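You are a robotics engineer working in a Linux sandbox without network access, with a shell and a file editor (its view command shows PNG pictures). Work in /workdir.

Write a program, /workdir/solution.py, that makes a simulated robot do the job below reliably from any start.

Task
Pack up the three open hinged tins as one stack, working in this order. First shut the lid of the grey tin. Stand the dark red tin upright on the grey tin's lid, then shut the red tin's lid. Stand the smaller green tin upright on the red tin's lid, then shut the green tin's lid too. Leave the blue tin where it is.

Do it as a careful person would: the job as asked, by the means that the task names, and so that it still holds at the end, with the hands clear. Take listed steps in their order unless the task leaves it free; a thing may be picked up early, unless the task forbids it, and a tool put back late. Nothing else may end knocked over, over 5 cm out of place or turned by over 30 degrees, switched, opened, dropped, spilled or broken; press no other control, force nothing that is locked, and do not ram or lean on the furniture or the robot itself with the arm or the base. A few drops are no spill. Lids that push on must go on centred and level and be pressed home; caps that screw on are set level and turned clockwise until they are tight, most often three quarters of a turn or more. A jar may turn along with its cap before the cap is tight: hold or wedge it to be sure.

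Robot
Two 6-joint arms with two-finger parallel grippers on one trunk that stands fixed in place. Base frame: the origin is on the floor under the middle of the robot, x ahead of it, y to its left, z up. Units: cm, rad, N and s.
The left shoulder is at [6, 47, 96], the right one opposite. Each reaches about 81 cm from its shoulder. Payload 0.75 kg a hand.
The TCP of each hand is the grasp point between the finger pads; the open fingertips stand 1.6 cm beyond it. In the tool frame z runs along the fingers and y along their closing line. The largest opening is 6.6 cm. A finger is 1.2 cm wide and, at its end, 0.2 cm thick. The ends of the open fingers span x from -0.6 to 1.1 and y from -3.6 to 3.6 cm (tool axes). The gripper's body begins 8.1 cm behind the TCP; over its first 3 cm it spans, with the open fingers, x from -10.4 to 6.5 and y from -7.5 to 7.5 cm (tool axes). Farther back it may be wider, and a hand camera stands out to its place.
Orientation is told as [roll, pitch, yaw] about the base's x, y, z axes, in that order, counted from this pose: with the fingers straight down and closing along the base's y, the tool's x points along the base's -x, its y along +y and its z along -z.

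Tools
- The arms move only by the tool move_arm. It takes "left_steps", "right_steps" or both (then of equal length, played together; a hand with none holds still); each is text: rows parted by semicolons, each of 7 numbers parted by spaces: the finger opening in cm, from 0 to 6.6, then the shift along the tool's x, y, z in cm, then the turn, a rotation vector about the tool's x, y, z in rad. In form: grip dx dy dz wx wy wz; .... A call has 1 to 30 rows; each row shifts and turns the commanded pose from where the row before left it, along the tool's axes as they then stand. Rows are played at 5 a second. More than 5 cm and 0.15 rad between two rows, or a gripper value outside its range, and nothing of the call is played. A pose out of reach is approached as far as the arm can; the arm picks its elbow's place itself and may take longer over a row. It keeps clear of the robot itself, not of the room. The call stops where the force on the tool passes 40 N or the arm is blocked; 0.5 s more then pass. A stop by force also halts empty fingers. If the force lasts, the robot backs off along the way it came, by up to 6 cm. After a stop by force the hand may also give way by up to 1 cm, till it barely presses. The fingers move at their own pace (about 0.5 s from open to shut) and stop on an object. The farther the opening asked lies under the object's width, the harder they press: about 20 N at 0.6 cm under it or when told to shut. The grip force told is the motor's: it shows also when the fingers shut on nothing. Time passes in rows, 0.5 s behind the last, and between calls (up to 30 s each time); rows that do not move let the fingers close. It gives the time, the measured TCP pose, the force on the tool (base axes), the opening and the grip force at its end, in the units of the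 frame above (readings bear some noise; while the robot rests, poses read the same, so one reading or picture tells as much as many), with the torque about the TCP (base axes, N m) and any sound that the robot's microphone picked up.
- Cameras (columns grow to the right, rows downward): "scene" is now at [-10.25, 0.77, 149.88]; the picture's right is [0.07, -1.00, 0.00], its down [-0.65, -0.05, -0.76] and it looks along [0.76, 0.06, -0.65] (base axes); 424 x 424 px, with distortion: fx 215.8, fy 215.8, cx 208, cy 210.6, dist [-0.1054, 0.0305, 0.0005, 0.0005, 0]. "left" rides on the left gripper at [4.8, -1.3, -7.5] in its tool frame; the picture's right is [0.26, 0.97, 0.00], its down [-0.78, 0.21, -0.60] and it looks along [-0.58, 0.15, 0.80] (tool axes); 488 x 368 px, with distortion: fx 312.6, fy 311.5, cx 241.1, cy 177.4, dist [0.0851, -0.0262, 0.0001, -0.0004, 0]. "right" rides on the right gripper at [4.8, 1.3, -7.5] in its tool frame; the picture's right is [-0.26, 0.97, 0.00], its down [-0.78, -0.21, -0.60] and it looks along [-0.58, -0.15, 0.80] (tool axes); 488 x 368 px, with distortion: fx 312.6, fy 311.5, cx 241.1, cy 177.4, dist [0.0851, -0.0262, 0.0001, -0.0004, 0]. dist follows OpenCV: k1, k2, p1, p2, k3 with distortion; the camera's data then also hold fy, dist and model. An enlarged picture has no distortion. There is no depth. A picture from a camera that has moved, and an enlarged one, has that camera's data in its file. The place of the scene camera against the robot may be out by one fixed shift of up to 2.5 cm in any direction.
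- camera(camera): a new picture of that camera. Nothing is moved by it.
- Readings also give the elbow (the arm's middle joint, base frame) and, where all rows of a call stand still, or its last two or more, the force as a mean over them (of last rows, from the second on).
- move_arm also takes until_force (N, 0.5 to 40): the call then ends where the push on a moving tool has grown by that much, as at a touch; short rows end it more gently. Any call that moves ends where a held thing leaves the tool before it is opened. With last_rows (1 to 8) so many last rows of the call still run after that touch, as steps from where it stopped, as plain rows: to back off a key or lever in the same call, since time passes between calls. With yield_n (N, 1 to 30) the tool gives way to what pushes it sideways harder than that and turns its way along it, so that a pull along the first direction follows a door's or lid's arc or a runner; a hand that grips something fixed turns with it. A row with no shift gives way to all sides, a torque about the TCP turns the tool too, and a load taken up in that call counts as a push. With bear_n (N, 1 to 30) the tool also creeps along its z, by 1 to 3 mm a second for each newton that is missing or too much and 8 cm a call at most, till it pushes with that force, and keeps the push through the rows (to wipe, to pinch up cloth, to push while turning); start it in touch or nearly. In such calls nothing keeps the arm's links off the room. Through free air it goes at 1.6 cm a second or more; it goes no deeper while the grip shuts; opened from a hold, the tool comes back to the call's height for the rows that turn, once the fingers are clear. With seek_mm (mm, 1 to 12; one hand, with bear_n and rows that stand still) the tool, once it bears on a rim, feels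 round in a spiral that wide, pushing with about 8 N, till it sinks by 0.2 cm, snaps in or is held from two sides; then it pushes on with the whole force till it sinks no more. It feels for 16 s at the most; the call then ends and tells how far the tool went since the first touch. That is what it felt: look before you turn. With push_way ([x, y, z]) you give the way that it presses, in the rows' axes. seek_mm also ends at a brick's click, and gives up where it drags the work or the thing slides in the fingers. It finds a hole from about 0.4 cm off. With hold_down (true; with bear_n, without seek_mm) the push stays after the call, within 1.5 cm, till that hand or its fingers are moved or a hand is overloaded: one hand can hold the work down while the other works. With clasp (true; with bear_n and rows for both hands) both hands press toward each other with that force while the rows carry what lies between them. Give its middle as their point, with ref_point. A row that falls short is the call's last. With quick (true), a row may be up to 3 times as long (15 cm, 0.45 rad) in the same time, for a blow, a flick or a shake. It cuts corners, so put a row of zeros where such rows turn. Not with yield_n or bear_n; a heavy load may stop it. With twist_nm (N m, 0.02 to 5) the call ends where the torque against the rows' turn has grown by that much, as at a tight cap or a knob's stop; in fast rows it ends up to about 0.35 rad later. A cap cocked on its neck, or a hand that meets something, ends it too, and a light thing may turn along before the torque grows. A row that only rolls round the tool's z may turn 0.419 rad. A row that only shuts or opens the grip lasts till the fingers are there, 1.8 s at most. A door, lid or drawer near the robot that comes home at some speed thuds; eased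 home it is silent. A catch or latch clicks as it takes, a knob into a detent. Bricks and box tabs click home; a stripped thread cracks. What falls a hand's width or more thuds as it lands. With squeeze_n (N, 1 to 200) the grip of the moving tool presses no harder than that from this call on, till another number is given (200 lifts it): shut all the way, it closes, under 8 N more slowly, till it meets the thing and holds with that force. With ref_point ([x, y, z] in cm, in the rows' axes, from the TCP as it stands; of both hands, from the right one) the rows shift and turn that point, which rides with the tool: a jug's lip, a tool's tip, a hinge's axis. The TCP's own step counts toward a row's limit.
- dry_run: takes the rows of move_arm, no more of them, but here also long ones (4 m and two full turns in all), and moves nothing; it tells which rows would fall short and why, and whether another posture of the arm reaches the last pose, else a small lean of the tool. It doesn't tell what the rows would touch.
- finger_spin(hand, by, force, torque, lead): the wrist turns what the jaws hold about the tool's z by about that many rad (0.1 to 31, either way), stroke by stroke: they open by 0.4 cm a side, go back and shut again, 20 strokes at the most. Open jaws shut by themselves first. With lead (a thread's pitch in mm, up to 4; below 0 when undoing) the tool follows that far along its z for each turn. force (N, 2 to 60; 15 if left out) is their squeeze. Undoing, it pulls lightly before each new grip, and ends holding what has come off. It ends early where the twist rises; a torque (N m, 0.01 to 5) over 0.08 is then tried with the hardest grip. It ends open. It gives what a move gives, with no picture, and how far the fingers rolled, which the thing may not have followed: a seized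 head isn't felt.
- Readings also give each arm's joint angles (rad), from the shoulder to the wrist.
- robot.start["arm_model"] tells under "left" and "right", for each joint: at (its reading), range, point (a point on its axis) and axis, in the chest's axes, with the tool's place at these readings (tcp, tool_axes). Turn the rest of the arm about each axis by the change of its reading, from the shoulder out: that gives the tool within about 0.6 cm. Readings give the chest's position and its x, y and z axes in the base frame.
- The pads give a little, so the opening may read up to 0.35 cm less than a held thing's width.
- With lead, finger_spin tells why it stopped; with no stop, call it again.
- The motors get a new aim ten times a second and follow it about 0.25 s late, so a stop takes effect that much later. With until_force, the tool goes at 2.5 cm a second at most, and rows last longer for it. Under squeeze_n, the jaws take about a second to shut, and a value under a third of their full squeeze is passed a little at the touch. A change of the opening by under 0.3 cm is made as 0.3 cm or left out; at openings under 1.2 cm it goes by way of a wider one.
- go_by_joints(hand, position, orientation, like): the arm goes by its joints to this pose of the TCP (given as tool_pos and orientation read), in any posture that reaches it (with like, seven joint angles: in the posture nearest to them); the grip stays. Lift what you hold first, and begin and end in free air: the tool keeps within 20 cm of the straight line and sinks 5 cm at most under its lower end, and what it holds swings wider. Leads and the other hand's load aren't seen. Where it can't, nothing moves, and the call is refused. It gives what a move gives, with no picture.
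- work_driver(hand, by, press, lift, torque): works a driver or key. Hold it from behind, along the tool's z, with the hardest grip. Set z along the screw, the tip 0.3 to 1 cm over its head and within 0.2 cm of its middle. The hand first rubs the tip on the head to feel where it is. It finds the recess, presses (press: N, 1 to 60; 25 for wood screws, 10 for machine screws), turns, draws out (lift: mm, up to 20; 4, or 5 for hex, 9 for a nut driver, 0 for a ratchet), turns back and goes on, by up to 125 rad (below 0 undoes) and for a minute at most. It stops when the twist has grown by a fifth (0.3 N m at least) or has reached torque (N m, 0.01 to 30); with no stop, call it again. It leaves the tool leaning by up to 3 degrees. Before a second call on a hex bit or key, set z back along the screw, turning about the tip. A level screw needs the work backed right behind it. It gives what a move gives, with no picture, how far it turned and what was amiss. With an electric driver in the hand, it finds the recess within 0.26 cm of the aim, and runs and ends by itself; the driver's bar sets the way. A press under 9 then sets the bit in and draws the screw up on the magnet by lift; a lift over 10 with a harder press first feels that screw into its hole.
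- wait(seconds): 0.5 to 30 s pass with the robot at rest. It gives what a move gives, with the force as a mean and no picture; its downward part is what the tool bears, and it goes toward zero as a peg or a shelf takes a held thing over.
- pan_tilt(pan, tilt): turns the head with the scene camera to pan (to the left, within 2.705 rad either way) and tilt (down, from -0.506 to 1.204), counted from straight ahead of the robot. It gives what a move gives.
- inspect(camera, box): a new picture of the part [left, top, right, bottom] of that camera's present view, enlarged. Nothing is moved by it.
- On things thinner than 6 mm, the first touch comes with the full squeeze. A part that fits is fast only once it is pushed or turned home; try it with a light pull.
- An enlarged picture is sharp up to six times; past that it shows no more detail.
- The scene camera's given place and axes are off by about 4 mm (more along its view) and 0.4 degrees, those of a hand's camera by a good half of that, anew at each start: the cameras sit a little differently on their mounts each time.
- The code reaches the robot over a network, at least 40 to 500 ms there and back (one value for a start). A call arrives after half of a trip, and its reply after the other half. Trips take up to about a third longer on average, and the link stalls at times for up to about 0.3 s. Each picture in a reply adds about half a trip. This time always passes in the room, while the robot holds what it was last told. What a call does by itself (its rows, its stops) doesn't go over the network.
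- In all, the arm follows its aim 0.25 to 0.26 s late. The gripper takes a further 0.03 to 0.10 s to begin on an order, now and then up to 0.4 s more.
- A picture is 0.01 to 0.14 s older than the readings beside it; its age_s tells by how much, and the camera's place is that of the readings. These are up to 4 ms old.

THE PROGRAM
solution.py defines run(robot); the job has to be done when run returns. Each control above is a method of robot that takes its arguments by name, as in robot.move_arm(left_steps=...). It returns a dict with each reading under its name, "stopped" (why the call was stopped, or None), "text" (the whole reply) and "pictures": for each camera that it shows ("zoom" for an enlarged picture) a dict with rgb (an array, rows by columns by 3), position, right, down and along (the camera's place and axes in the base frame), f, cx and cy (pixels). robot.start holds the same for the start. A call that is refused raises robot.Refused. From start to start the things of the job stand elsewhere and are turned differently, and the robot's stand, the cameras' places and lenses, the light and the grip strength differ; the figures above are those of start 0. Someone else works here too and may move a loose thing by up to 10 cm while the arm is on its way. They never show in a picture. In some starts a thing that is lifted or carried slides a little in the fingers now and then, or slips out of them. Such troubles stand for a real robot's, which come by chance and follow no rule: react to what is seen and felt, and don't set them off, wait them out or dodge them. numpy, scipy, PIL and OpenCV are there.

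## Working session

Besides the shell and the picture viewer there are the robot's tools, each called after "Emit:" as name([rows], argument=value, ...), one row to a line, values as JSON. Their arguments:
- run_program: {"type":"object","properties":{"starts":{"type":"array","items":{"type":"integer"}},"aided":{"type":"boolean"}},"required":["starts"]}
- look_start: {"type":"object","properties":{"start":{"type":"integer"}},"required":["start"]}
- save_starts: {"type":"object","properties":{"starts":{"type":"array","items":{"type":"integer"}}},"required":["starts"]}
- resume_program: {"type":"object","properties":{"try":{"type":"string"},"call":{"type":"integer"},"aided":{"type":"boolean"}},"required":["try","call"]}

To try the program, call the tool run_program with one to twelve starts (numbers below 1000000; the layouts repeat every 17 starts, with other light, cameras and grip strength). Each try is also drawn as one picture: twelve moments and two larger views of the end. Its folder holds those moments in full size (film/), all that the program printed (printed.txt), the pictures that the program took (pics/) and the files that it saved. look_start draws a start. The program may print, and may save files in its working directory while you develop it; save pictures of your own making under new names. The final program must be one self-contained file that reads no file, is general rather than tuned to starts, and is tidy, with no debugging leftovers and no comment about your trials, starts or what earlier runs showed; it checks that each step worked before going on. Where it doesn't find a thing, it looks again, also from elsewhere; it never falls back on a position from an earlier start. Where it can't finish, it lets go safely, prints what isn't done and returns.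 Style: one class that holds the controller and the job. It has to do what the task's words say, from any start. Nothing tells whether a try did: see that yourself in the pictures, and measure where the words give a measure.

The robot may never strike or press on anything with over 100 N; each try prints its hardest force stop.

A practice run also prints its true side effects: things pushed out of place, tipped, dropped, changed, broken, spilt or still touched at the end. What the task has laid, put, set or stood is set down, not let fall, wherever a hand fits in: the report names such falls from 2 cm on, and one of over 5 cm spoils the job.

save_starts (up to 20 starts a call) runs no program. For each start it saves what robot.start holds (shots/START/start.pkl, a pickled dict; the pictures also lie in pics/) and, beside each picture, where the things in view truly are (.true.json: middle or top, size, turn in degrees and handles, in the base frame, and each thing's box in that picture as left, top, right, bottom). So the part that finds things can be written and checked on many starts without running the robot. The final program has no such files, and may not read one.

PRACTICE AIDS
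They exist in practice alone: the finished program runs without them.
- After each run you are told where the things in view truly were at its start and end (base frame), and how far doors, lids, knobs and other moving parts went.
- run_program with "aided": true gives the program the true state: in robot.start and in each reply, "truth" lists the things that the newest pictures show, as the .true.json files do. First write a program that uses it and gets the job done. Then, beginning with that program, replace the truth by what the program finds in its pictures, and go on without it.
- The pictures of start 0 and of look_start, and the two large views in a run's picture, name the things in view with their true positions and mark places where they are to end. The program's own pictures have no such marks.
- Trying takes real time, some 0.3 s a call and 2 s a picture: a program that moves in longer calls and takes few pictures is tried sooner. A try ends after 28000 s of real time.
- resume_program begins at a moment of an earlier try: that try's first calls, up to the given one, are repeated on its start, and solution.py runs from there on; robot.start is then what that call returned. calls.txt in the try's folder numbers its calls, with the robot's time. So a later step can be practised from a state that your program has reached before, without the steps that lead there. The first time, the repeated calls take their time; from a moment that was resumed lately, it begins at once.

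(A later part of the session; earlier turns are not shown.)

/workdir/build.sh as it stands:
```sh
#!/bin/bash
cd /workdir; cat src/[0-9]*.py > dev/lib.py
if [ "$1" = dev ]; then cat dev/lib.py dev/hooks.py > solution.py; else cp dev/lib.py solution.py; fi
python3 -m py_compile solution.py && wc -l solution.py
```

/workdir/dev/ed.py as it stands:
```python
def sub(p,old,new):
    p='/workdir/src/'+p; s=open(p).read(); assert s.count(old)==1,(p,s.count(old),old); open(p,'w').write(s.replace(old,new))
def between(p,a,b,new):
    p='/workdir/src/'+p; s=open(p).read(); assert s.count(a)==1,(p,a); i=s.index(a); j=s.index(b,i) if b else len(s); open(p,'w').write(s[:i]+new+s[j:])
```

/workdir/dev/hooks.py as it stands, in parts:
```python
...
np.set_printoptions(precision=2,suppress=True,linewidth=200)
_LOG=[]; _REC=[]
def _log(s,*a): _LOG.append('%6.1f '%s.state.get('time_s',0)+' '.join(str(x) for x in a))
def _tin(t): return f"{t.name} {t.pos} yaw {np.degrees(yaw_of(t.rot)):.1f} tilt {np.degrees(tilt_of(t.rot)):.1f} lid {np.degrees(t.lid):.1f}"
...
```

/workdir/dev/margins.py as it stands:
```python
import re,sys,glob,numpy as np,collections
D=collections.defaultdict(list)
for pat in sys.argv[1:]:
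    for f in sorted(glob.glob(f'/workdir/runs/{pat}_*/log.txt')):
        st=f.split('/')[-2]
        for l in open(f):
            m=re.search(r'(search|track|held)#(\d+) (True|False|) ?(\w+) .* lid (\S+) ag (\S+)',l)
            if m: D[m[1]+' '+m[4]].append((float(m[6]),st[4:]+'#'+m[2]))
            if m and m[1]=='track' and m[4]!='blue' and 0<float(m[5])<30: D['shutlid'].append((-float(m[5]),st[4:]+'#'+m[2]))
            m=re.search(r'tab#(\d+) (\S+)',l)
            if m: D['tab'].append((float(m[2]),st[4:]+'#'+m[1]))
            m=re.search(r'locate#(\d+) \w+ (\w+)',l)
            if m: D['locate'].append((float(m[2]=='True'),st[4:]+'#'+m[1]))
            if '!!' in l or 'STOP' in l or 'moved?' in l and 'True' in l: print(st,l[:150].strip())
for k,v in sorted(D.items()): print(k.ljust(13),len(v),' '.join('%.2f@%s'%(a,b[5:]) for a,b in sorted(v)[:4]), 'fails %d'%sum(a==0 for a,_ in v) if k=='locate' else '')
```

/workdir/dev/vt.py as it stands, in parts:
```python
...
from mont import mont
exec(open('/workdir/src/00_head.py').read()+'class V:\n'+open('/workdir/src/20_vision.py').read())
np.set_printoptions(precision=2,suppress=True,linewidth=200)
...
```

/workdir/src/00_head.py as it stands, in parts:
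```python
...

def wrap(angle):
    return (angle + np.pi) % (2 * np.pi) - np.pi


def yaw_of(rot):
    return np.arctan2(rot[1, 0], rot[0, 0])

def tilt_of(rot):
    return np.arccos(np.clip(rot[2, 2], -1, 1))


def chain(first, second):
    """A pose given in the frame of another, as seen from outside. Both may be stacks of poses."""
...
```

Emit:
run_program(starts=[460005,740437,858322,421830,942082,570989,847739,892229,603163,39801,262505,614904])

```text
start 460005: the program ran to its end; ended at 345 s after 219 calls; force stops 0; side effects: none; picture: runs/037_start460005/film.png
truly, at the start (base frame, cm): pocket change tin lid middle [27.5, 5.0, 101.4], turned to 108.0 degrees (shut 0.0, open 108.0); mending tin middle [31.8, 23.0, 94.2], turned 90.0 degrees; mending tin lid middle [25.5, 23.0, 101.4], turned to 108.0 degrees (shut 0.0, open 108.0); plant label tin middle [39.6, -15.3, 94.7], turned -14.0 degrees; plant label tin lid middle [40.9, -9.8, 101.9], turned to 108.0 degrees (shut 0.0, open 108.0); thread spool middle [33.1, 22.4, 93.6], turned 83.0 degrees; thread spool middle [33.1, 18.1, 93.6], turned 97.0 degrees; plant label middle [38.9, -17.5, 92.0], turned -14.0 degrees; plant label middle [39.4, -15.6, 92.0], turned -13.0 degrees; plant label middle [39.9, -13.6, 92.0], turned -14.0 degrees; pan cabinet drawer middle [48.5, 39.0, 77.0], slid to 0.0 (shut 0.0, open 39.2)
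truly, at the end (base frame, cm): pocket change tin lid middle [34.0, 5.0, 97.3], turned to -0.0 degrees (shut 0.0, open 108.0); mending tin middle [33.9, 4.8, 100.5], turned 90.0 degrees; mending tin lid middle [34.1, 4.8, 103.6], turned to -0.0 degrees (shut 0.0, open 108.0); plant label tin middle [34.1, 4.6, 107.3], turned 90.0 degrees; plant label tin lid middle [34.4, 4.6, 110.9], turned to -0.0 degrees (shut 0.0, open 108.0)
truly, parts that move: pocket change tin lid turns from 0 (shut) to 108 (open) degrees: 108 at the start, -0 to 108 on the way, -0 at the end; mending tin lid turns from 0 (shut) to 108 (open) degrees: 108 at the start, -0 to 108 on the way, -0 at the end; plant label tin lid turns from 0 (shut) to 108 (open) degrees: 108 at the start, -0 to 108 on the way, -0 at the end; pan cabinet drawer slides from 0 (shut) to 392 (open) mm: 0 at the start, 0 to 0 on the way, 0 at the end; flower bulb tin lid turns from 0 (shut) to 108 (open) degrees: -0 at the start, -0 to -0 on the way, -0 at the end; food box cabinet drawer slides from 0 (shut) to 392 (open) mm: 0 at the start, 0 to 0 on the way, 0 at the end
The three tins are stacked and shut.

start 740437: the program ran to its end; ended at 324 s after 218 calls; force stops 0; side effects: none; picture: runs/037_start740437/film.png
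truly, at the start (base frame, cm): pocket change tin lid middle [27.5, 5.0, 101.4], turned to 108.0 degrees (shut 0.0, open 108.0); mending tin middle [31.8, 23.0, 94.2], turned 90.0 degrees; mending tin lid middle [25.5, 23.0, 101.4], turned to 108.0 degrees (shut 0.0, open 108.0); plant label tin middle [39.6, -15.3, 94.7], turned -14.0 degrees; plant label tin lid middle [40.9, -9.8, 101.9], turned to 108.0 degrees (shut 0.0, open 108.0); thread spool middle [33.1, 22.4, 93.6], turned 83.0 degrees; thread spool middle [33.1, 18.1, 93.6], turned 97.0 degrees; pocket change tin middle [33.8, 5.0, 94.2], turned 90.0 degrees; brass token middle [35.7, 8.2, 92.0], turned 86.0 degrees; brass token middle [35.6, 4.1, 92.0], turned 93.0 degrees; brass token middle [35.4, 0.4, 92.0], turned 90.0 degrees; plant label middle [38.9, -17.5, 92.0], turned -14.0 degrees; flower bulb tin lid middle [56.0, 5.0, 98.4], turned to -0.0 degrees (shut 0.0, open 108.0); plant label middle [39.4, -15.6, 92.0], turned -13.0 degrees; flower bulb tin middle [55.8, 5.0, 94.7], turned 90.0 degrees; plant label middle [39.9, -13.6, 92.0], turned -14.0 degrees
truly, at the end (base frame, cm): pocket change tin lid middle [34.0, 5.0, 97.3], turned to -0.0 degrees (shut 0.0, open 108.0); mending tin middle [34.0, 5.0, 100.5], turned 89.0 degrees; mending tin lid middle [34.1, 5.0, 103.6], turned to -0.0 degrees (shut 0.0, open 108.0); plant label tin middle [34.7, 5.5, 107.3], turned 89.0 degrees; plant label tin lid middle [35.0, 5.5, 110.9], turned to -0.0 degrees (shut 0.0, open 108.0)
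truly, parts that move: pocket change tin lid turns from 0 (shut) to 108 (open) degrees: 108 at the start, -0 to 108 on the way, -0 at the end; mending tin lid turns from 0 (shut) to 108 (open) degrees: 108 at the start, -0 to 108 on the way, -0 at the end; plant label tin lid turns from 0 (shut) to 108 (open) degrees: 108 at the start, -0 to 108 on the way, -0 at the end; flower bulb tin lid turns from 0 (shut) to 108 (open) degrees: -0 at the start, -0 to -0 on the way, -0 at the end; pan cabinet drawer slides from 0 (shut) to 392 (open) mm: 0 at the start, 0 to 0 on the way, 0 at the end; food box cabinet drawer slides from 0 (shut) to 392 (open) mm: 0 at the start, 0 to 0 on the way, 0 at the end
The three tins are stacked and shut.

start 858322: the program ran to its end; ended at 259 s after 222 calls; force stops 0; side effects: none; picture: runs/037_start858322/film.png
truly, at the start (base frame, cm): pocket change tin lid middle [46.7, -10.4, 101.4], turned to 108.0 degrees (shut 0.0, open 108.0); mending tin middle [51.0, 7.6, 94.2], turned 90.0 degrees; mending tin lid middle [44.7, 7.6, 101.4], turned to 108.0 degrees (shut 0.0, open 108.0); plant label tin middle [44.3, -34.2, 94.7], turned 47.0 degrees; plant label tin lid middle [40.2, -30.4, 101.9], turned to 108.0 degrees (shut 0.0, open 108.0); plant label middle [45.9, -35.9, 92.0], turned 47.0 degrees; pan cabinet drawer middle [48.5, 39.0, 77.0], slid to 0.0 (shut 0.0, open 39.2)
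truly, at the end (base frame, cm): pocket change tin lid middle [53.2, -10.4, 97.3], turned to -0.0 degrees (shut 0.0, open 108.0); mending tin middle [53.2, -10.1, 100.5], turned 89.0 degrees; mending tin lid middle [53.4, -10.1, 103.6], turned to -0.0 degrees (shut 0.0, open 108.0); plant label tin middle [53.9, -10.0, 107.3], turned 89.0 degrees; plant label tin lid middle [54.1, -10.0, 110.9], turned to -0.0 degrees (shut 0.0, open 108.0)
truly, parts that move: pocket change tin lid turns from 0 (shut) to 108 (open) degrees: 108 at the start, -0 to 108 on the way, -0 at the end; mending tin lid turns from 0 (shut) to 108 (open) degrees: 108 at the start, -0 to 108 on the way, -0 at the end; plant label tin lid turns from 0 (shut) to 108 (open) degrees: 108 at the start, -0 to 108 on the way, -0 at the end; pan cabinet drawer slides from 0 (shut) to 392 (open) mm: 0 at the start, 0 to 0 on the way, 0 at the end; food box cabinet drawer slides from 0 (shut) to 392 (open) mm: 0 at the start, 0 to 0 on the way, 0 at the end; flower bulb tin lid turns from 0 (shut) to 108 (open) degrees: -0 at the start, -0 to -0 on the way, -0 at the end
The three tins are stacked and shut.

start 421830: the program ran to its end; ended at 277 s after 227 calls; force stops 0; side effects: none; picture: runs/037_start421830/film.png
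truly, at the start (base frame, cm): pocket change tin lid middle [46.7, -10.4, 101.4], turned to 108.0 degrees (shut 0.0, open 108.0); mending tin middle [51.0, 7.6, 94.2], turned 90.0 degrees; mending tin lid middle [44.7, 7.6, 101.4], turned to 108.0 degrees (shut 0.0, open 108.0); plant label tin middle [44.3, -34.2, 94.7], turned 48.0 degrees; plant label tin lid middle [40.2, -30.4, 101.9], turned to 108.0 degrees (shut 0.0, open 108.0); pocket change tin middle [53.0, -10.4, 94.2], turned 90.0 degrees; pan cabinet drawer middle [48.5, 39.0, 77.0], slid to 0.0 (shut 0.0, open 39.2)
truly, at the end (base frame, cm): pocket change tin lid middle [53.3, -10.3, 97.3], turned to -0.0 degrees (shut 0.0, open 108.0); mending tin middle [53.6, -10.3, 100.5], turned 90.0 degrees; mending tin lid middle [53.8, -10.3, 103.6], turned to -0.0 degrees (shut 0.0, open 108.0); plant label tin middle [54.0, -10.4, 107.3], turned 90.0 degrees; plant label tin lid middle [54.3, -10.4, 110.9], turned to -0.0 degrees (shut 0.0, open 108.0)
truly, parts that move: pocket change tin lid turns from 0 (shut) to 108 (open) degrees: 108 at the start, -0 to 108 on the way, -0 at the end; mending tin lid turns from 0 (shut) to 108 (open) degrees: 108 at the start, -0 to 108 on the way, -0 at the end; plant label tin lid turns from 0 (shut) to 108 (open) degrees: 108 at the start, -0 to 108 on the way, -0 at the end; pan cabinet drawer slides from 0 (shut) to 392 (open) mm: 0 at the start, 0 to 0 on the way, 0 at the end; food box cabinet drawer slides from 0 (shut) to 392 (open) mm: 0 at the start, 0 to 0 on the way, 0 at the end; flower bulb tin lid turns from 0 (shut) to 108 (open) degrees: -0 at the start, -0 to -0 on the way, -0 at the end
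The three tins are stacked and shut.

start 942082: the program ran to its end; ended at 288 s after 220 calls; force stops 0; side effects: none; picture: runs/037_start942082/film.png
truly, at the start (base frame, cm): pocket change tin lid middle [28.5, 5.0, 101.4], turned to 108.0 degrees (shut 0.0, open 108.0); mending tin middle [32.8, 23.0, 94.2], turned 90.0 degrees; mending tin lid middle [26.5, 23.0, 101.4], turned to 108.0 degrees (shut 0.0, open 108.0); plant label tin middle [43.7, -21.3, 94.7], turned 54.0 degrees; plant label tin lid middle [39.1, -18.0, 101.9], turned to 108.0 degrees (shut 0.0, open 108.0); thread spool middle [34.1, 18.1, 93.6], turned 97.0 degrees; pan cabinet drawer middle [48.5, 39.0, 77.0], slid to 0.0 (shut 0.0, open 39.2)
truly, at the end (base frame, cm): pocket change tin lid middle [35.0, 5.0, 97.3], turned to -0.0 degrees (shut 0.0, open 108.0); mending tin middle [35.0, 4.9, 100.5], turned 89.0 degrees; mending tin lid middle [35.1, 4.9, 103.6], turned to -0.0 degrees (shut 0.0, open 108.0); plant label tin middle [35.8, 5.3, 107.3], turned 89.0 degrees; plant label tin lid middle [36.0, 5.3, 110.9], turned to -0.0 degrees (shut 0.0, open 108.0)
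truly, parts that move: pocket change tin lid turns from 0 (shut) to 108 (open) degrees: 108 at the start, -0 to 108 on the way, -0 at the end; mending tin lid turns from 0 (shut) to 108 (open) degrees: 108 at the start, -0 to 108 on the way, -0 at the end; plant label tin lid turns from 0 (shut) to 108 (open) degrees: 108 at the start, -0 to 108 on the way, -0 at the end; pan cabinet drawer slides from 0 (shut) to 392 (open) mm: 0 at the start, 0 to 0 on the way, 0 at the end; flower bulb tin lid turns from 0 (shut) to 108 (open) degrees: -0 at the start, -0 to -0 on the way, -0 at the end; food box cabinet drawer slides from 0 (shut) to 392 (open) mm: 0 at the start, 0 to 0 on the way, 0 at the end
The three tins are stacked and shut.

start 570989: the program ran to its end; ended at 276 s after 217 calls; force stops 0; side effects: none; picture: runs/037_start570989/film.png
truly, at the start (base frame, cm): pocket change tin lid middle [28.5, 5.0, 101.4], turned to 108.0 degrees (shut 0.0, open 108.0); mending tin middle [32.8, 23.0, 94.2], turned 90.0 degrees; mending tin lid middle [26.5, 23.0, 101.4], turned to 108.0 degrees (shut 0.0, open 108.0); plant label tin middle [43.7, -21.3, 94.7], turned 54.0 degrees; plant label tin lid middle [39.1, -18.0, 101.9], turned to 108.0 degrees (shut 0.0, open 108.0); thread spool middle [34.1, 18.1, 93.6], turned 97.0 degrees; pan cabinet drawer middle [48.5, 39.0, 77.0], slid to 0.0 (shut 0.0, open 39.2)
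truly, at the end (base frame, cm): pocket change tin lid middle [35.0, 5.0, 97.3], turned to -0.0 degrees (shut 0.0, open 108.0); mending tin middle [34.8, 4.9, 100.5], turned 88.0 degrees; mending tin lid middle [35.0, 4.9, 103.6], turned to -0.0 degrees (shut 0.0, open 108.0); plant label tin middle [35.7, 5.3, 107.3], turned 87.0 degrees; plant label tin lid middle [35.9, 5.3, 110.9], turned to -0.0 degrees (shut 0.0, open 108.0)
truly, parts that move: pocket change tin lid turns from 0 (shut) to 108 (open) degrees: 108 at the start, -0 to 108 on the way, -0 at the end; mending tin lid turns from 0 (shut) to 108 (open) degrees: 108 at the start, -0 to 108 on the way, -0 at the end; plant label tin lid turns from 0 (shut) to 108 (open) degrees: 108 at the start, -0 to 108 on the way, -0 at the end; pan cabinet drawer slides from 0 (shut) to 392 (open) mm: 0 at the start, 0 to 0 on the way, 0 at the end; flower bulb tin lid turns from 0 (shut) to 108 (open) degrees: -0 at the start, -0 to -0 on the way, -0 at the end; food box cabinet drawer slides from 0 (shut) to 392 (open) mm: 0 at the start, 0 to 0 on the way, 0 at the end
The three tins are stacked and shut.

start 847739: the program ran to its end; ended at 372 s after 229 calls; force stops 0; side effects: none; picture: runs/037_start847739/film.png
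truly, at the start (base frame, cm): pocket change tin lid middle [34.6, 10.0, 101.4], turned to 108.0 degrees (shut 0.0, open 108.0); mending tin middle [38.9, 28.0, 94.2], turned 90.0 degrees; mending tin lid middle [32.6, 28.0, 101.4], turned to 108.0 degrees (shut 0.0, open 108.0); plant label tin middle [36.0, -15.5, 94.7], turned -87.0 degrees; plant label tin lid middle [41.6, -15.2, 101.9], turned to 108.0 degrees (shut 0.0, open 108.0); thread spool middle [40.2, 23.1, 93.6], turned 97.0 degrees; thread spool middle [40.2, 27.4, 93.6], turned 83.0 degrees; pocket change tin middle [40.9, 10.0, 94.2], turned 90.0 degrees; brass token middle [42.8, 13.2, 92.0], turned 86.0 degrees; brass token middle [42.7, 9.1, 92.0], turned 93.0 degrees; brass token middle [42.5, 5.4, 92.0], turned 90.0 degrees; plant label middle [37.7, -15.3, 92.0], turned -87.0 degrees; flower bulb tin lid middle [63.1, 10.0, 98.4], turned to -0.0 degrees (shut 0.0, open 108.0); flower bulb tin middle [62.9, 10.0, 94.7], turned 90.0 degrees
truly, at the end (base frame, cm): pocket change tin lid middle [41.1, 10.0, 97.3], turned to -0.0 degrees (shut 0.0, open 108.0); mending tin middle [41.5, 9.7, 100.5], turned 90.0 degrees; mending tin lid middle [41.7, 9.7, 103.6], turned to -0.0 degrees (shut 0.0, open 108.0); plant label tin middle [42.0, 9.6, 107.3], turned 89.0 degrees; plant label tin lid middle [42.2, 9.6, 110.9], turned to -0.0 degrees (shut 0.0, open 108.0)
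truly, parts that move: pocket change tin lid turns from 0 (shut) to 108 (open) degrees: 108 at the start, -0 to 108 on the way, -0 at the end; mending tin lid turns from 0 (shut) to 108 (open) degrees: 108 at the start, -0 to 108 on the way, -0 at the end; plant label tin lid turns from 0 (shut) to 108 (open) degrees: 108 at the start, -0 to 108 on the way, -0 at the end; flower bulb tin lid turns from 0 (shut) to 108 (open) degrees: -0 at the start, -0 to -0 on the way, -0 at the end; food box cabinet drawer slides from 0 (shut) to 392 (open) mm: 0 at the start, 0 to 0 on the way, 0 at the end; pan cabinet drawer slides from 0 (shut) to 392 (open) mm: 0 at the start, 0 to 0 on the way, 0 at the end
The three tins are stacked and shut.

start 892229: the program ran to its end; ended at 281 s after 225 calls; force stops 0; side effects: none; picture: runs/037_start892229/film.png
truly, at the start (base frame, cm): pocket change tin lid middle [46.7, 12.0, 101.4], turned to 108.0 degrees (shut 0.0, open 108.0); mending tin middle [51.0, 30.0, 94.2], turned 90.0 degrees; mending tin lid middle [44.7, 30.0, 101.4], turned to 108.0 degrees (shut 0.0, open 108.0); plant label tin middle [50.8, -8.7, 94.7], turned 34.0 degrees; plant label tin lid middle [47.6, -4.1, 101.9], turned to 108.0 degrees (shut 0.0, open 108.0); pan cabinet drawer middle [48.5, 59.0, 77.0], slid to 0.0 (shut 0.0, open 39.2)
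truly, at the end (base frame, cm): pocket change tin lid middle [53.2, 12.0, 97.3], turned to -0.0 degrees (shut 0.0, open 108.0); mending tin middle [53.7, 11.8, 100.5], turned 90.0 degrees; mending tin lid middle [53.8, 11.8, 103.6], turned to -0.0 degrees (shut 0.0, open 108.0); plant label tin middle [54.1, 11.8, 107.3], turned 89.0 degrees; plant label tin lid middle [54.3, 11.8, 110.9], turned to -0.0 degrees (shut 0.0, open 108.0)
truly, parts that move: pocket change tin lid turns from 0 (shut) to 108 (open) degrees: 108 at the start, -0 to 108 on the way, -0 at the end; mending tin lid turns from 0 (shut) to 108 (open) degrees: 108 at the start, -0 to 108 on the way, -0 at the end; plant label tin lid turns from 0 (shut) to 108 (open) degrees: 108 at the start, -0 to 108 on the way, -0 at the end; pan cabinet drawer slides from 0 (shut) to 392 (open) mm: 0 at the start, 0 to 0 on the way, 0 at the end; food box cabinet drawer slides from 0 (shut) to 392 (open) mm: 0 at the start, 0 to 0 on the way, 0 at the end; flower bulb tin lid turns from 0 (shut) to 108 (open) degrees: -0 at the start, -0 to -0 on the way, -0 at the end
The three tins are stacked and shut.

start 603163: the program ran to its end; ended at 325 s after 218 calls; force stops 0; side effects: none; picture: runs/037_start603163/film.png
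truly, at the start (base frame, cm): pocket change tin lid middle [41.7, 10.0, 101.4], turned to 108.0 degrees (shut 0.0, open 108.0); mending tin middle [46.0, 28.0, 94.2], turned 90.0 degrees; mending tin lid middle [39.7, 28.0, 101.4], turned to 108.0 degrees (shut 0.0, open 108.0); plant label tin middle [49.5, -10.8, 94.7], turned 14.0 degrees; plant label tin lid middle [48.2, -5.3, 101.9], turned to 108.0 degrees (shut 0.0, open 108.0); thread spool middle [47.3, 23.1, 93.6], turned 97.0 degrees; thread spool middle [47.3, 27.4, 93.6], turned 83.0 degrees; pocket change tin middle [48.0, 10.0, 94.2], turned 90.0 degrees; brass token middle [49.9, 13.2, 92.0], turned 86.0 degrees; brass token middle [49.8, 9.1, 92.0], turned 93.0 degrees
truly, at the end (base frame, cm): pocket change tin lid middle [48.2, 10.0, 97.3], turned to -0.0 degrees (shut 0.0, open 108.0); mending tin middle [48.3, 9.9, 100.5], turned 90.0 degrees; mending tin lid middle [48.5, 9.9, 103.6], turned to -0.0 degrees (shut 0.0, open 108.0); plant label tin middle [48.8, 9.7, 107.3], turned 90.0 degrees; plant label tin lid middle [49.1, 9.7, 110.9], turned to -0.0 degrees (shut 0.0, open 108.0)
truly, parts that move: pocket change tin lid turns from 0 (shut) to 108 (open) degrees: 108 at the start, -0 to 108 on the way, -0 at the end; mending tin lid turns from 0 (shut) to 108 (open) degrees: 108 at the start, -0 to 108 on the way, -0 at the end; plant label tin lid turns from 0 (shut) to 108 (open) degrees: 108 at the start, -0 to 108 on the way, -0 at the end; flower bulb tin lid turns from 0 (shut) to 108 (open) degrees: -0 at the start, -0 to -0 on the way, -0 at the end; food box cabinet drawer slides from 0 (shut) to 392 (open) mm: 0 at the start, 0 to 0 on the way, 0 at the end; pan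 cabinet drawer slides from 0 (shut) to 392 (open) mm: 0 at the start, 0 to 0 on the way, 0 at the end
The three tins are stacked and shut.

start 39801: the program ran to its end; ended at 274 s after 221 calls; force stops 0; side effects: none; picture: runs/037_start39801/film.png
truly, at the start (base frame, cm): pocket change tin lid middle [40.1, 5.0, 101.4], turned to 108.0 degrees (shut 0.0, open 108.0); mending tin middle [44.4, 23.0, 94.2], turned 90.0 degrees; mending tin lid middle [38.1, 23.0, 101.4], turned to 108.0 degrees (shut 0.0, open 108.0); plant label tin middle [51.7, -18.8, 94.7], turned -172.0 degrees; plant label tin lid middle [52.5, -24.4, 101.9], turned to 108.0 degrees (shut 0.0, open 108.0); plant label middle [52.1, -20.5, 92.0], turned -172.0 degrees
truly, at the end (base frame, cm): pocket change tin lid middle [46.6, 5.0, 97.3], turned to -0.0 degrees (shut 0.0, open 108.0); mending tin middle [47.3, 4.9, 100.5], turned 90.0 degrees; mending tin lid middle [47.5, 4.9, 103.6], turned to -0.0 degrees (shut 0.0, open 108.0); plant label tin middle [48.6, 5.0, 107.3], turned 90.0 degrees; plant label tin lid middle [48.8, 5.0, 110.9], turned to -0.0 degrees (shut 0.0, open 108.0)
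truly, parts that move: pocket change tin lid turns from 0 (shut) to 108 (open) degrees: 108 at the start, -0 to 108 on the way, -0 at the end; mending tin lid turns from 0 (shut) to 108 (open) degrees: 108 at the start, -0 to 108 on the way, -0 at the end; plant label tin lid turns from 0 (shut) to 108 (open) degrees: 108 at the start, -0 to 108 on the way, -0 at the end; flower bulb tin lid turns from 0 (shut) to 108 (open) degrees: -0 at the start, -0 to -0 on the way, -0 at the end; food box cabinet drawer slides from 0 (shut) to 392 (open) mm: 0 at the start, 0 to 0 on the way, 0 at the end; pan cabinet drawer slides from 0 (shut) to 392 (open) mm: 0 at the start, 0 to 0 on the way, 0 at the end
The three tins are stacked and shut.

start 262505: the program ran to its end; ended at 280 s after 224 calls; force stops 0; side effects: none; picture: runs/037_start262505/film.png
truly, at the start (base frame, cm): pocket change tin lid middle [46.7, 15.0, 101.4], turned to 108.0 degrees (shut 0.0, open 108.0); mending tin middle [51.0, 33.0, 94.2], turned 90.0 degrees; mending tin lid middle [44.7, 33.0, 101.4], turned to 108.0 degrees (shut 0.0, open 108.0); plant label tin middle [50.3, -5.0, 94.7], turned 19.0 degrees; plant label tin lid middle [48.5, 0.3, 101.9], turned to 108.0 degrees (shut 0.0, open 108.0); thread spool middle [52.3, 28.1, 93.6], turned 97.0 degrees; pocket change tin middle [53.0, 15.0, 94.2], turned 90.0 degrees; thread spool middle [52.3, 32.4, 93.6], turned 83.0 degrees
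truly, at the end (base frame, cm): pocket change tin lid middle [53.2, 15.0, 97.3], turned to -0.0 degrees (shut 0.0, open 108.0); mending tin middle [53.3, 14.7, 100.5], turned 91.0 degrees; mending tin lid middle [53.5, 14.7, 103.6], turned to -0.0 degrees (shut 0.0, open 108.0); plant label tin middle [53.6, 14.6, 107.3], turned 92.0 degrees; plant label tin lid middle [53.8, 14.6, 110.9], turned to -0.0 degrees (shut 0.0, open 108.0)
truly, parts that move: pocket change tin lid turns from 0 (shut) to 108 (open) degrees: 108 at the start, -0 to 108 on the way, -0 at the end; mending tin lid turns from 0 (shut) to 108 (open) degrees: 108 at the start, -0 to 108 on the way, -0 at the end; plant label tin lid turns from 0 (shut) to 108 (open) degrees: 108 at the start, -0 to 108 on the way, -0 at the end; food box cabinet drawer slides from 0 (shut) to 392 (open) mm: 0 at the start, 0 to 0 on the way, 0 at the end; flower bulb tin lid turns from 0 (shut) to 108 (open) degrees: -0 at the start, -0 to -0 on the way, -0 at the end; pan cabinet drawer slides from 0 (shut) to 392 (open) mm: 0 at the start, 0 to 0 on the way, 0 at the end
The three tins are stacked and shut.

start 614904: the program ran to its end; ended at 267 s after 224 calls; force stops 0; side effects: none; picture: runs/037_start614904/film.png
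truly, at the start (base frame, cm): pocket change tin lid middle [46.7, 0.1, 101.4], turned to 108.0 degrees (shut 0.0, open 108.0); mending tin middle [51.0, 18.1, 94.2], turned 90.0 degrees; mending tin lid middle [44.7, 18.1, 101.4], turned to 108.0 degrees (shut 0.0, open 108.0); plant label tin middle [60.3, -21.8, 94.7], turned 33.0 degrees; plant label tin lid middle [57.3, -17.1, 101.9], turned to 108.0 degrees (shut 0.0, open 108.0); pan cabinet drawer middle [48.5, 49.0, 77.0], slid to 0.0 (shut 0.0, open 39.2)
truly, at the end (base frame, cm): pocket change tin lid middle [53.2, 0.1, 97.3], turned to -0.0 degrees (shut 0.0, open 108.0); mending tin middle [53.2, -0.1, 100.5], turned 90.0 degrees; mending tin lid middle [53.4, -0.1, 103.6], turned to -0.0 degrees (shut 0.0, open 108.0); plant label tin middle [53.7, 0.2, 107.3], turned 90.0 degrees; plant label tin lid middle [53.9, 0.2, 110.9], turned to -0.0 degrees (shut 0.0, open 108.0)
truly, parts that move: pocket change tin lid turns from 0 (shut) to 108 (open) degrees: 108 at the start, -0 to 108 on the way, -0 at the end; mending tin lid turns from 0 (shut) to 108 (open) degrees: 108 at the start, -0 to 108 on the way, -0 at the end; plant label tin lid turns from 0 (shut) to 108 (open) degrees: 108 at the start, -0 to 108 on the way, -0 at the end; pan cabinet drawer slides from 0 (shut) to 392 (open) mm: 0 at the start, 0 to 0 on the way, 0 at the end; food box cabinet drawer slides from 0 (shut) to 392 (open) mm: 0 at the start, 0 to 0 on the way, 0 at the end; flower bulb tin lid turns from 0 (shut) to 108 (open) degrees: -0 at the start, -0 to -0 on the way, -0 at the end
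The three tins are stacked and shut.
```

```bash
cd /workdir; python3 dev/margins.py 037; for d in runs/037_*; do echo $d $(grep -c " MOVE " $d/log.txt) $(grep -o " F [0-9]*" $d/log.txt | sort -k2 -n | tail -1) $(grep -o "str [0-9.]*" $d/log.txt | sort -k2 -n | tail -1) $(grep "held.*green" $d/log.txt | grep -o "lid [0-9.]*" | sort -k2 -n | head -1) $(grep "held" $d/log.txt | grep -o "tilt [0-9.]*" | sort -k2 -n | tail -1); done; awk '/MOVE green/{n++} n==2' runs/037_start39801/log.txt | grep "green" | grep -v "moved" | cut -c1-100 | tail -8
./build.sh; grep -n -i "pickle\|open(\|debug\|trial\|start [0-9]\|truth\|TODO\|import " solution.py; python3 -m pyflakes solution.py 2>&1 | head; awk 'length>120' solution.py; grep -n "^class \|^def run" solution.py; grep -n "#" solution.py | grep -v -- "-----"; for f in $(grep -o "def [a-z_]*" solution.py | cut -c5-); do n=$(grep -c "\b$f\b" solution.py); [ $n -lt 2 ] && echo unused $f; done
```

```text
held green    113 0.56@460005#69 0.81@740437#68 0.82@740437#59 0.84@39801#58 
held red      65 0.71@892229#38 0.84@858322#34 0.89@603163#34 0.89@858322#36 
locate        60 0.00@262505#68 0.00@39801#67 0.00@421830#39 0.00@570989#66 fails 10
search blue   12 0.56@740437#12 0.57@460005#12 0.61@39801#12 0.67@892229#16 
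search green  12 0.84@39801#6 0.94@603163#6 0.94@892229#6 0.96@262505#6 
search grey   12 0.88@421830#17 0.93@262505#9 0.93@39801#9 0.98@460005#9 
search red    12 0.81@892229#3 0.83@262505#3 0.84@858322#3 0.87@847739#3 
shutlid       46 -1.70@421830#92 -1.60@421830#58 -1.60@421830#70 -1.40@858322#87 
tab           36 0.63@847739#25 0.68@460005#48 0.69@262505#25 0.69@460005#25 
track blue    96 0.00@39801#81 0.00@39801#88 0.00@614904#81 0.00@614904#88 
track green   96 0.77@603163#43 0.77@603163#50 0.82@460005#61 0.83@39801#50 
track grey    96 0.72@262505#65 0.76@858322#65 0.79@421830#71 0.83@421830#59 
track red     96 0.72@858322#20 0.78@858322#27 0.81@858322#15 0.83@892229#19 
runs/037_start262505 3 F 30 str 0.78 lid 107.3 tilt 1.8
runs/037_start39801 3 F 28 str 0.78 lid 107.6 tilt 2.5
runs/037_start421830 3 F 28 str 0.79 lid 107.9 tilt 2.1
runs/037_start460005 3 F 24 str 0.77 lid 107.5 tilt 2.7
runs/037_start570989 3 F 23 str 0.80 lid 107.3 tilt 4.8
runs/037_start603163 3 F 25 str 0.77 lid 107.3 tilt 3.6
runs/037_start614904 3 F 29 str 1.00 lid 107.7 tilt 4.0
runs/037_start740437 3 F 23 str 0.78 lid 107.4 tilt 2.6
runs/037_start847739 3 F 31 str 0.81 lid 107.3 tilt 3.2
runs/037_start858322 3 F 31 str 0.91 lid 107.9 tilt 2.0
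runs/037_start892229 3 F 24 str 0.77 lid 107.7 tilt 4.6
runs/037_start942082 3 F 24 str 0.80 lid 107.7 tilt 4.2
 203.6  held#70  green [ 47.21 -13.38  94.11] yaw 119.5 tilt 1.2 lid 108.7 ag 1.00  w 0.66
 207.9  held#72  green [ 47.08 -10.58 107.  ] yaw 116.5 tilt 2.5 lid 108.5 ag 0.92  w 0.66
 217.4  held#74  green [ 48.58   6.49 106.85] yaw 90.1 tilt 1.9 lid 108.7 ag 1.00  w 0.66
 220.4  held#76  green [ 49.15   6.12 106.51] yaw 90.6 tilt 0.4 lid 108.9 ag 1.00  w 0.66
 224.8  held#77  green [ 49.45   6.23 105.26] yaw 90.6 tilt 2.5 lid 108.7 ag 1.00  w 0.66
 236.6  track#78 True green [ 50.51   6.27 104.3 ] yaw 89.3 tilt 0.0 lid 106.7 ag 1.00  
 236.6 SHUT green call 195
 273.0  track#85 True green [ 50.56   6.27 104.3 ] yaw 89.4 tilt 0.0 lid 0.9 ag 1.00  
1318 solution.py
8:import itertools
9:from collections import namedtuple
11:import cv2
12:import numpy as np
13:from scipy.ndimage import binary_fill_holes
14:from scipy.spatial.transform import Rotation
python3.13: No module named pyflakes
161:class TinStacker:
1317:def run(robot):
29:# The share of a tin's outline that a picture must bear out; grey and blue stand out less from their surroundings.
33:# How far the shoulder's and the elbow's command must lead before friction gives way, and how that grows with reach.
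38:# The way of the fingertips in shutting a lid: its angle in degrees, how far beyond its edge, how far off it.
39:# A light tin slides unless the first part is pushed by the tab, where the lever is longest.
42:# What a plan costs besides the strain on the arm.
unused wrap
unused tilt_of
unused __init__
```

```bash
cd /workdir/dev; python3 - <<'EOF'
from ed import *
sub('00_head.py','''def wrap(angle):
    return (angle + np.pi) % (2 * np.pi) - np.pi


''','')
sub('00_head.py','''def tilt_of(rot):
    return np.arccos(np.clip(rot[2, 2], -1, 1))


''','')
s=open('hooks.py').read(); open('hooks.py','w').write(s.replace("_LOG=[]; _REC=[]","_LOG=[]; _REC=[]\ndef tilt_of(rot): return np.arccos(np.clip(rot[2, 2], -1, 1))"))
EOF
cd ..; ./build.sh; python3 - <<'EOF'
import ast,re,builtins,symtable
s=open('/workdir/solution.py').read(); t=ast.parse(s)
top={n.id for a in t.body if isinstance(a,ast.Assign) for n in ast.walk(a) if isinstance(n,ast.Name) and isinstance(n.ctx,ast.Store)}
print('unused constants',[n for n in top if len(re.findall(r'\b'+n+r'\b',s))<2])
print('unused attributes',[n for n in set(re.findall(r'self\.(\w+) =',s)) if len(re.findall(r'self\.'+n+r'\b',s))<2])
ns={}; exec(s,ns)
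def walk(tb):
    for y in tb.get_symbols():
        if y.is_global() and y.is_referenced() and y.get_name() not in ns and not hasattr(builtins,y.get_name()): print('undefined',y.get_name(),tb.get_name())
    for c in tb.get_children(): walk(c)
walk(symtable.symtable(s,'s','exec'))
cls=ns['TinStacker']; print('undefined methods',[m for m in set(re.findall(r'self\.(\w+)\(',s)) if not hasattr(cls,m)])
for f in ast.walk(t):
    if isinstance(f,ast.FunctionDef):
        st={n.id for n in ast.walk(f) if isinstance(n,ast.Name) and isinstance(n.ctx,ast.Store)}|{a.arg for a in f.args.args}; ld={n.id for n in ast.walk(f) if isinstance(n,ast.Name) and isinstance(n.ctx,ast.Load)}
        if st-ld-{'_'}: print('unused local',f.name,st-ld-{'_'})
EOF
tail -5 solution.py; md5sum solution.py; cp solution.py dev/final_a.py
```

```text
1310 solution.py
unused constants []
unused attributes []
undefined methods []
        self.report(undone)


def run(robot):
    TinStacker(robot).run()
3cf837a2e5550c4a95a7641bea278380  solution.py
```

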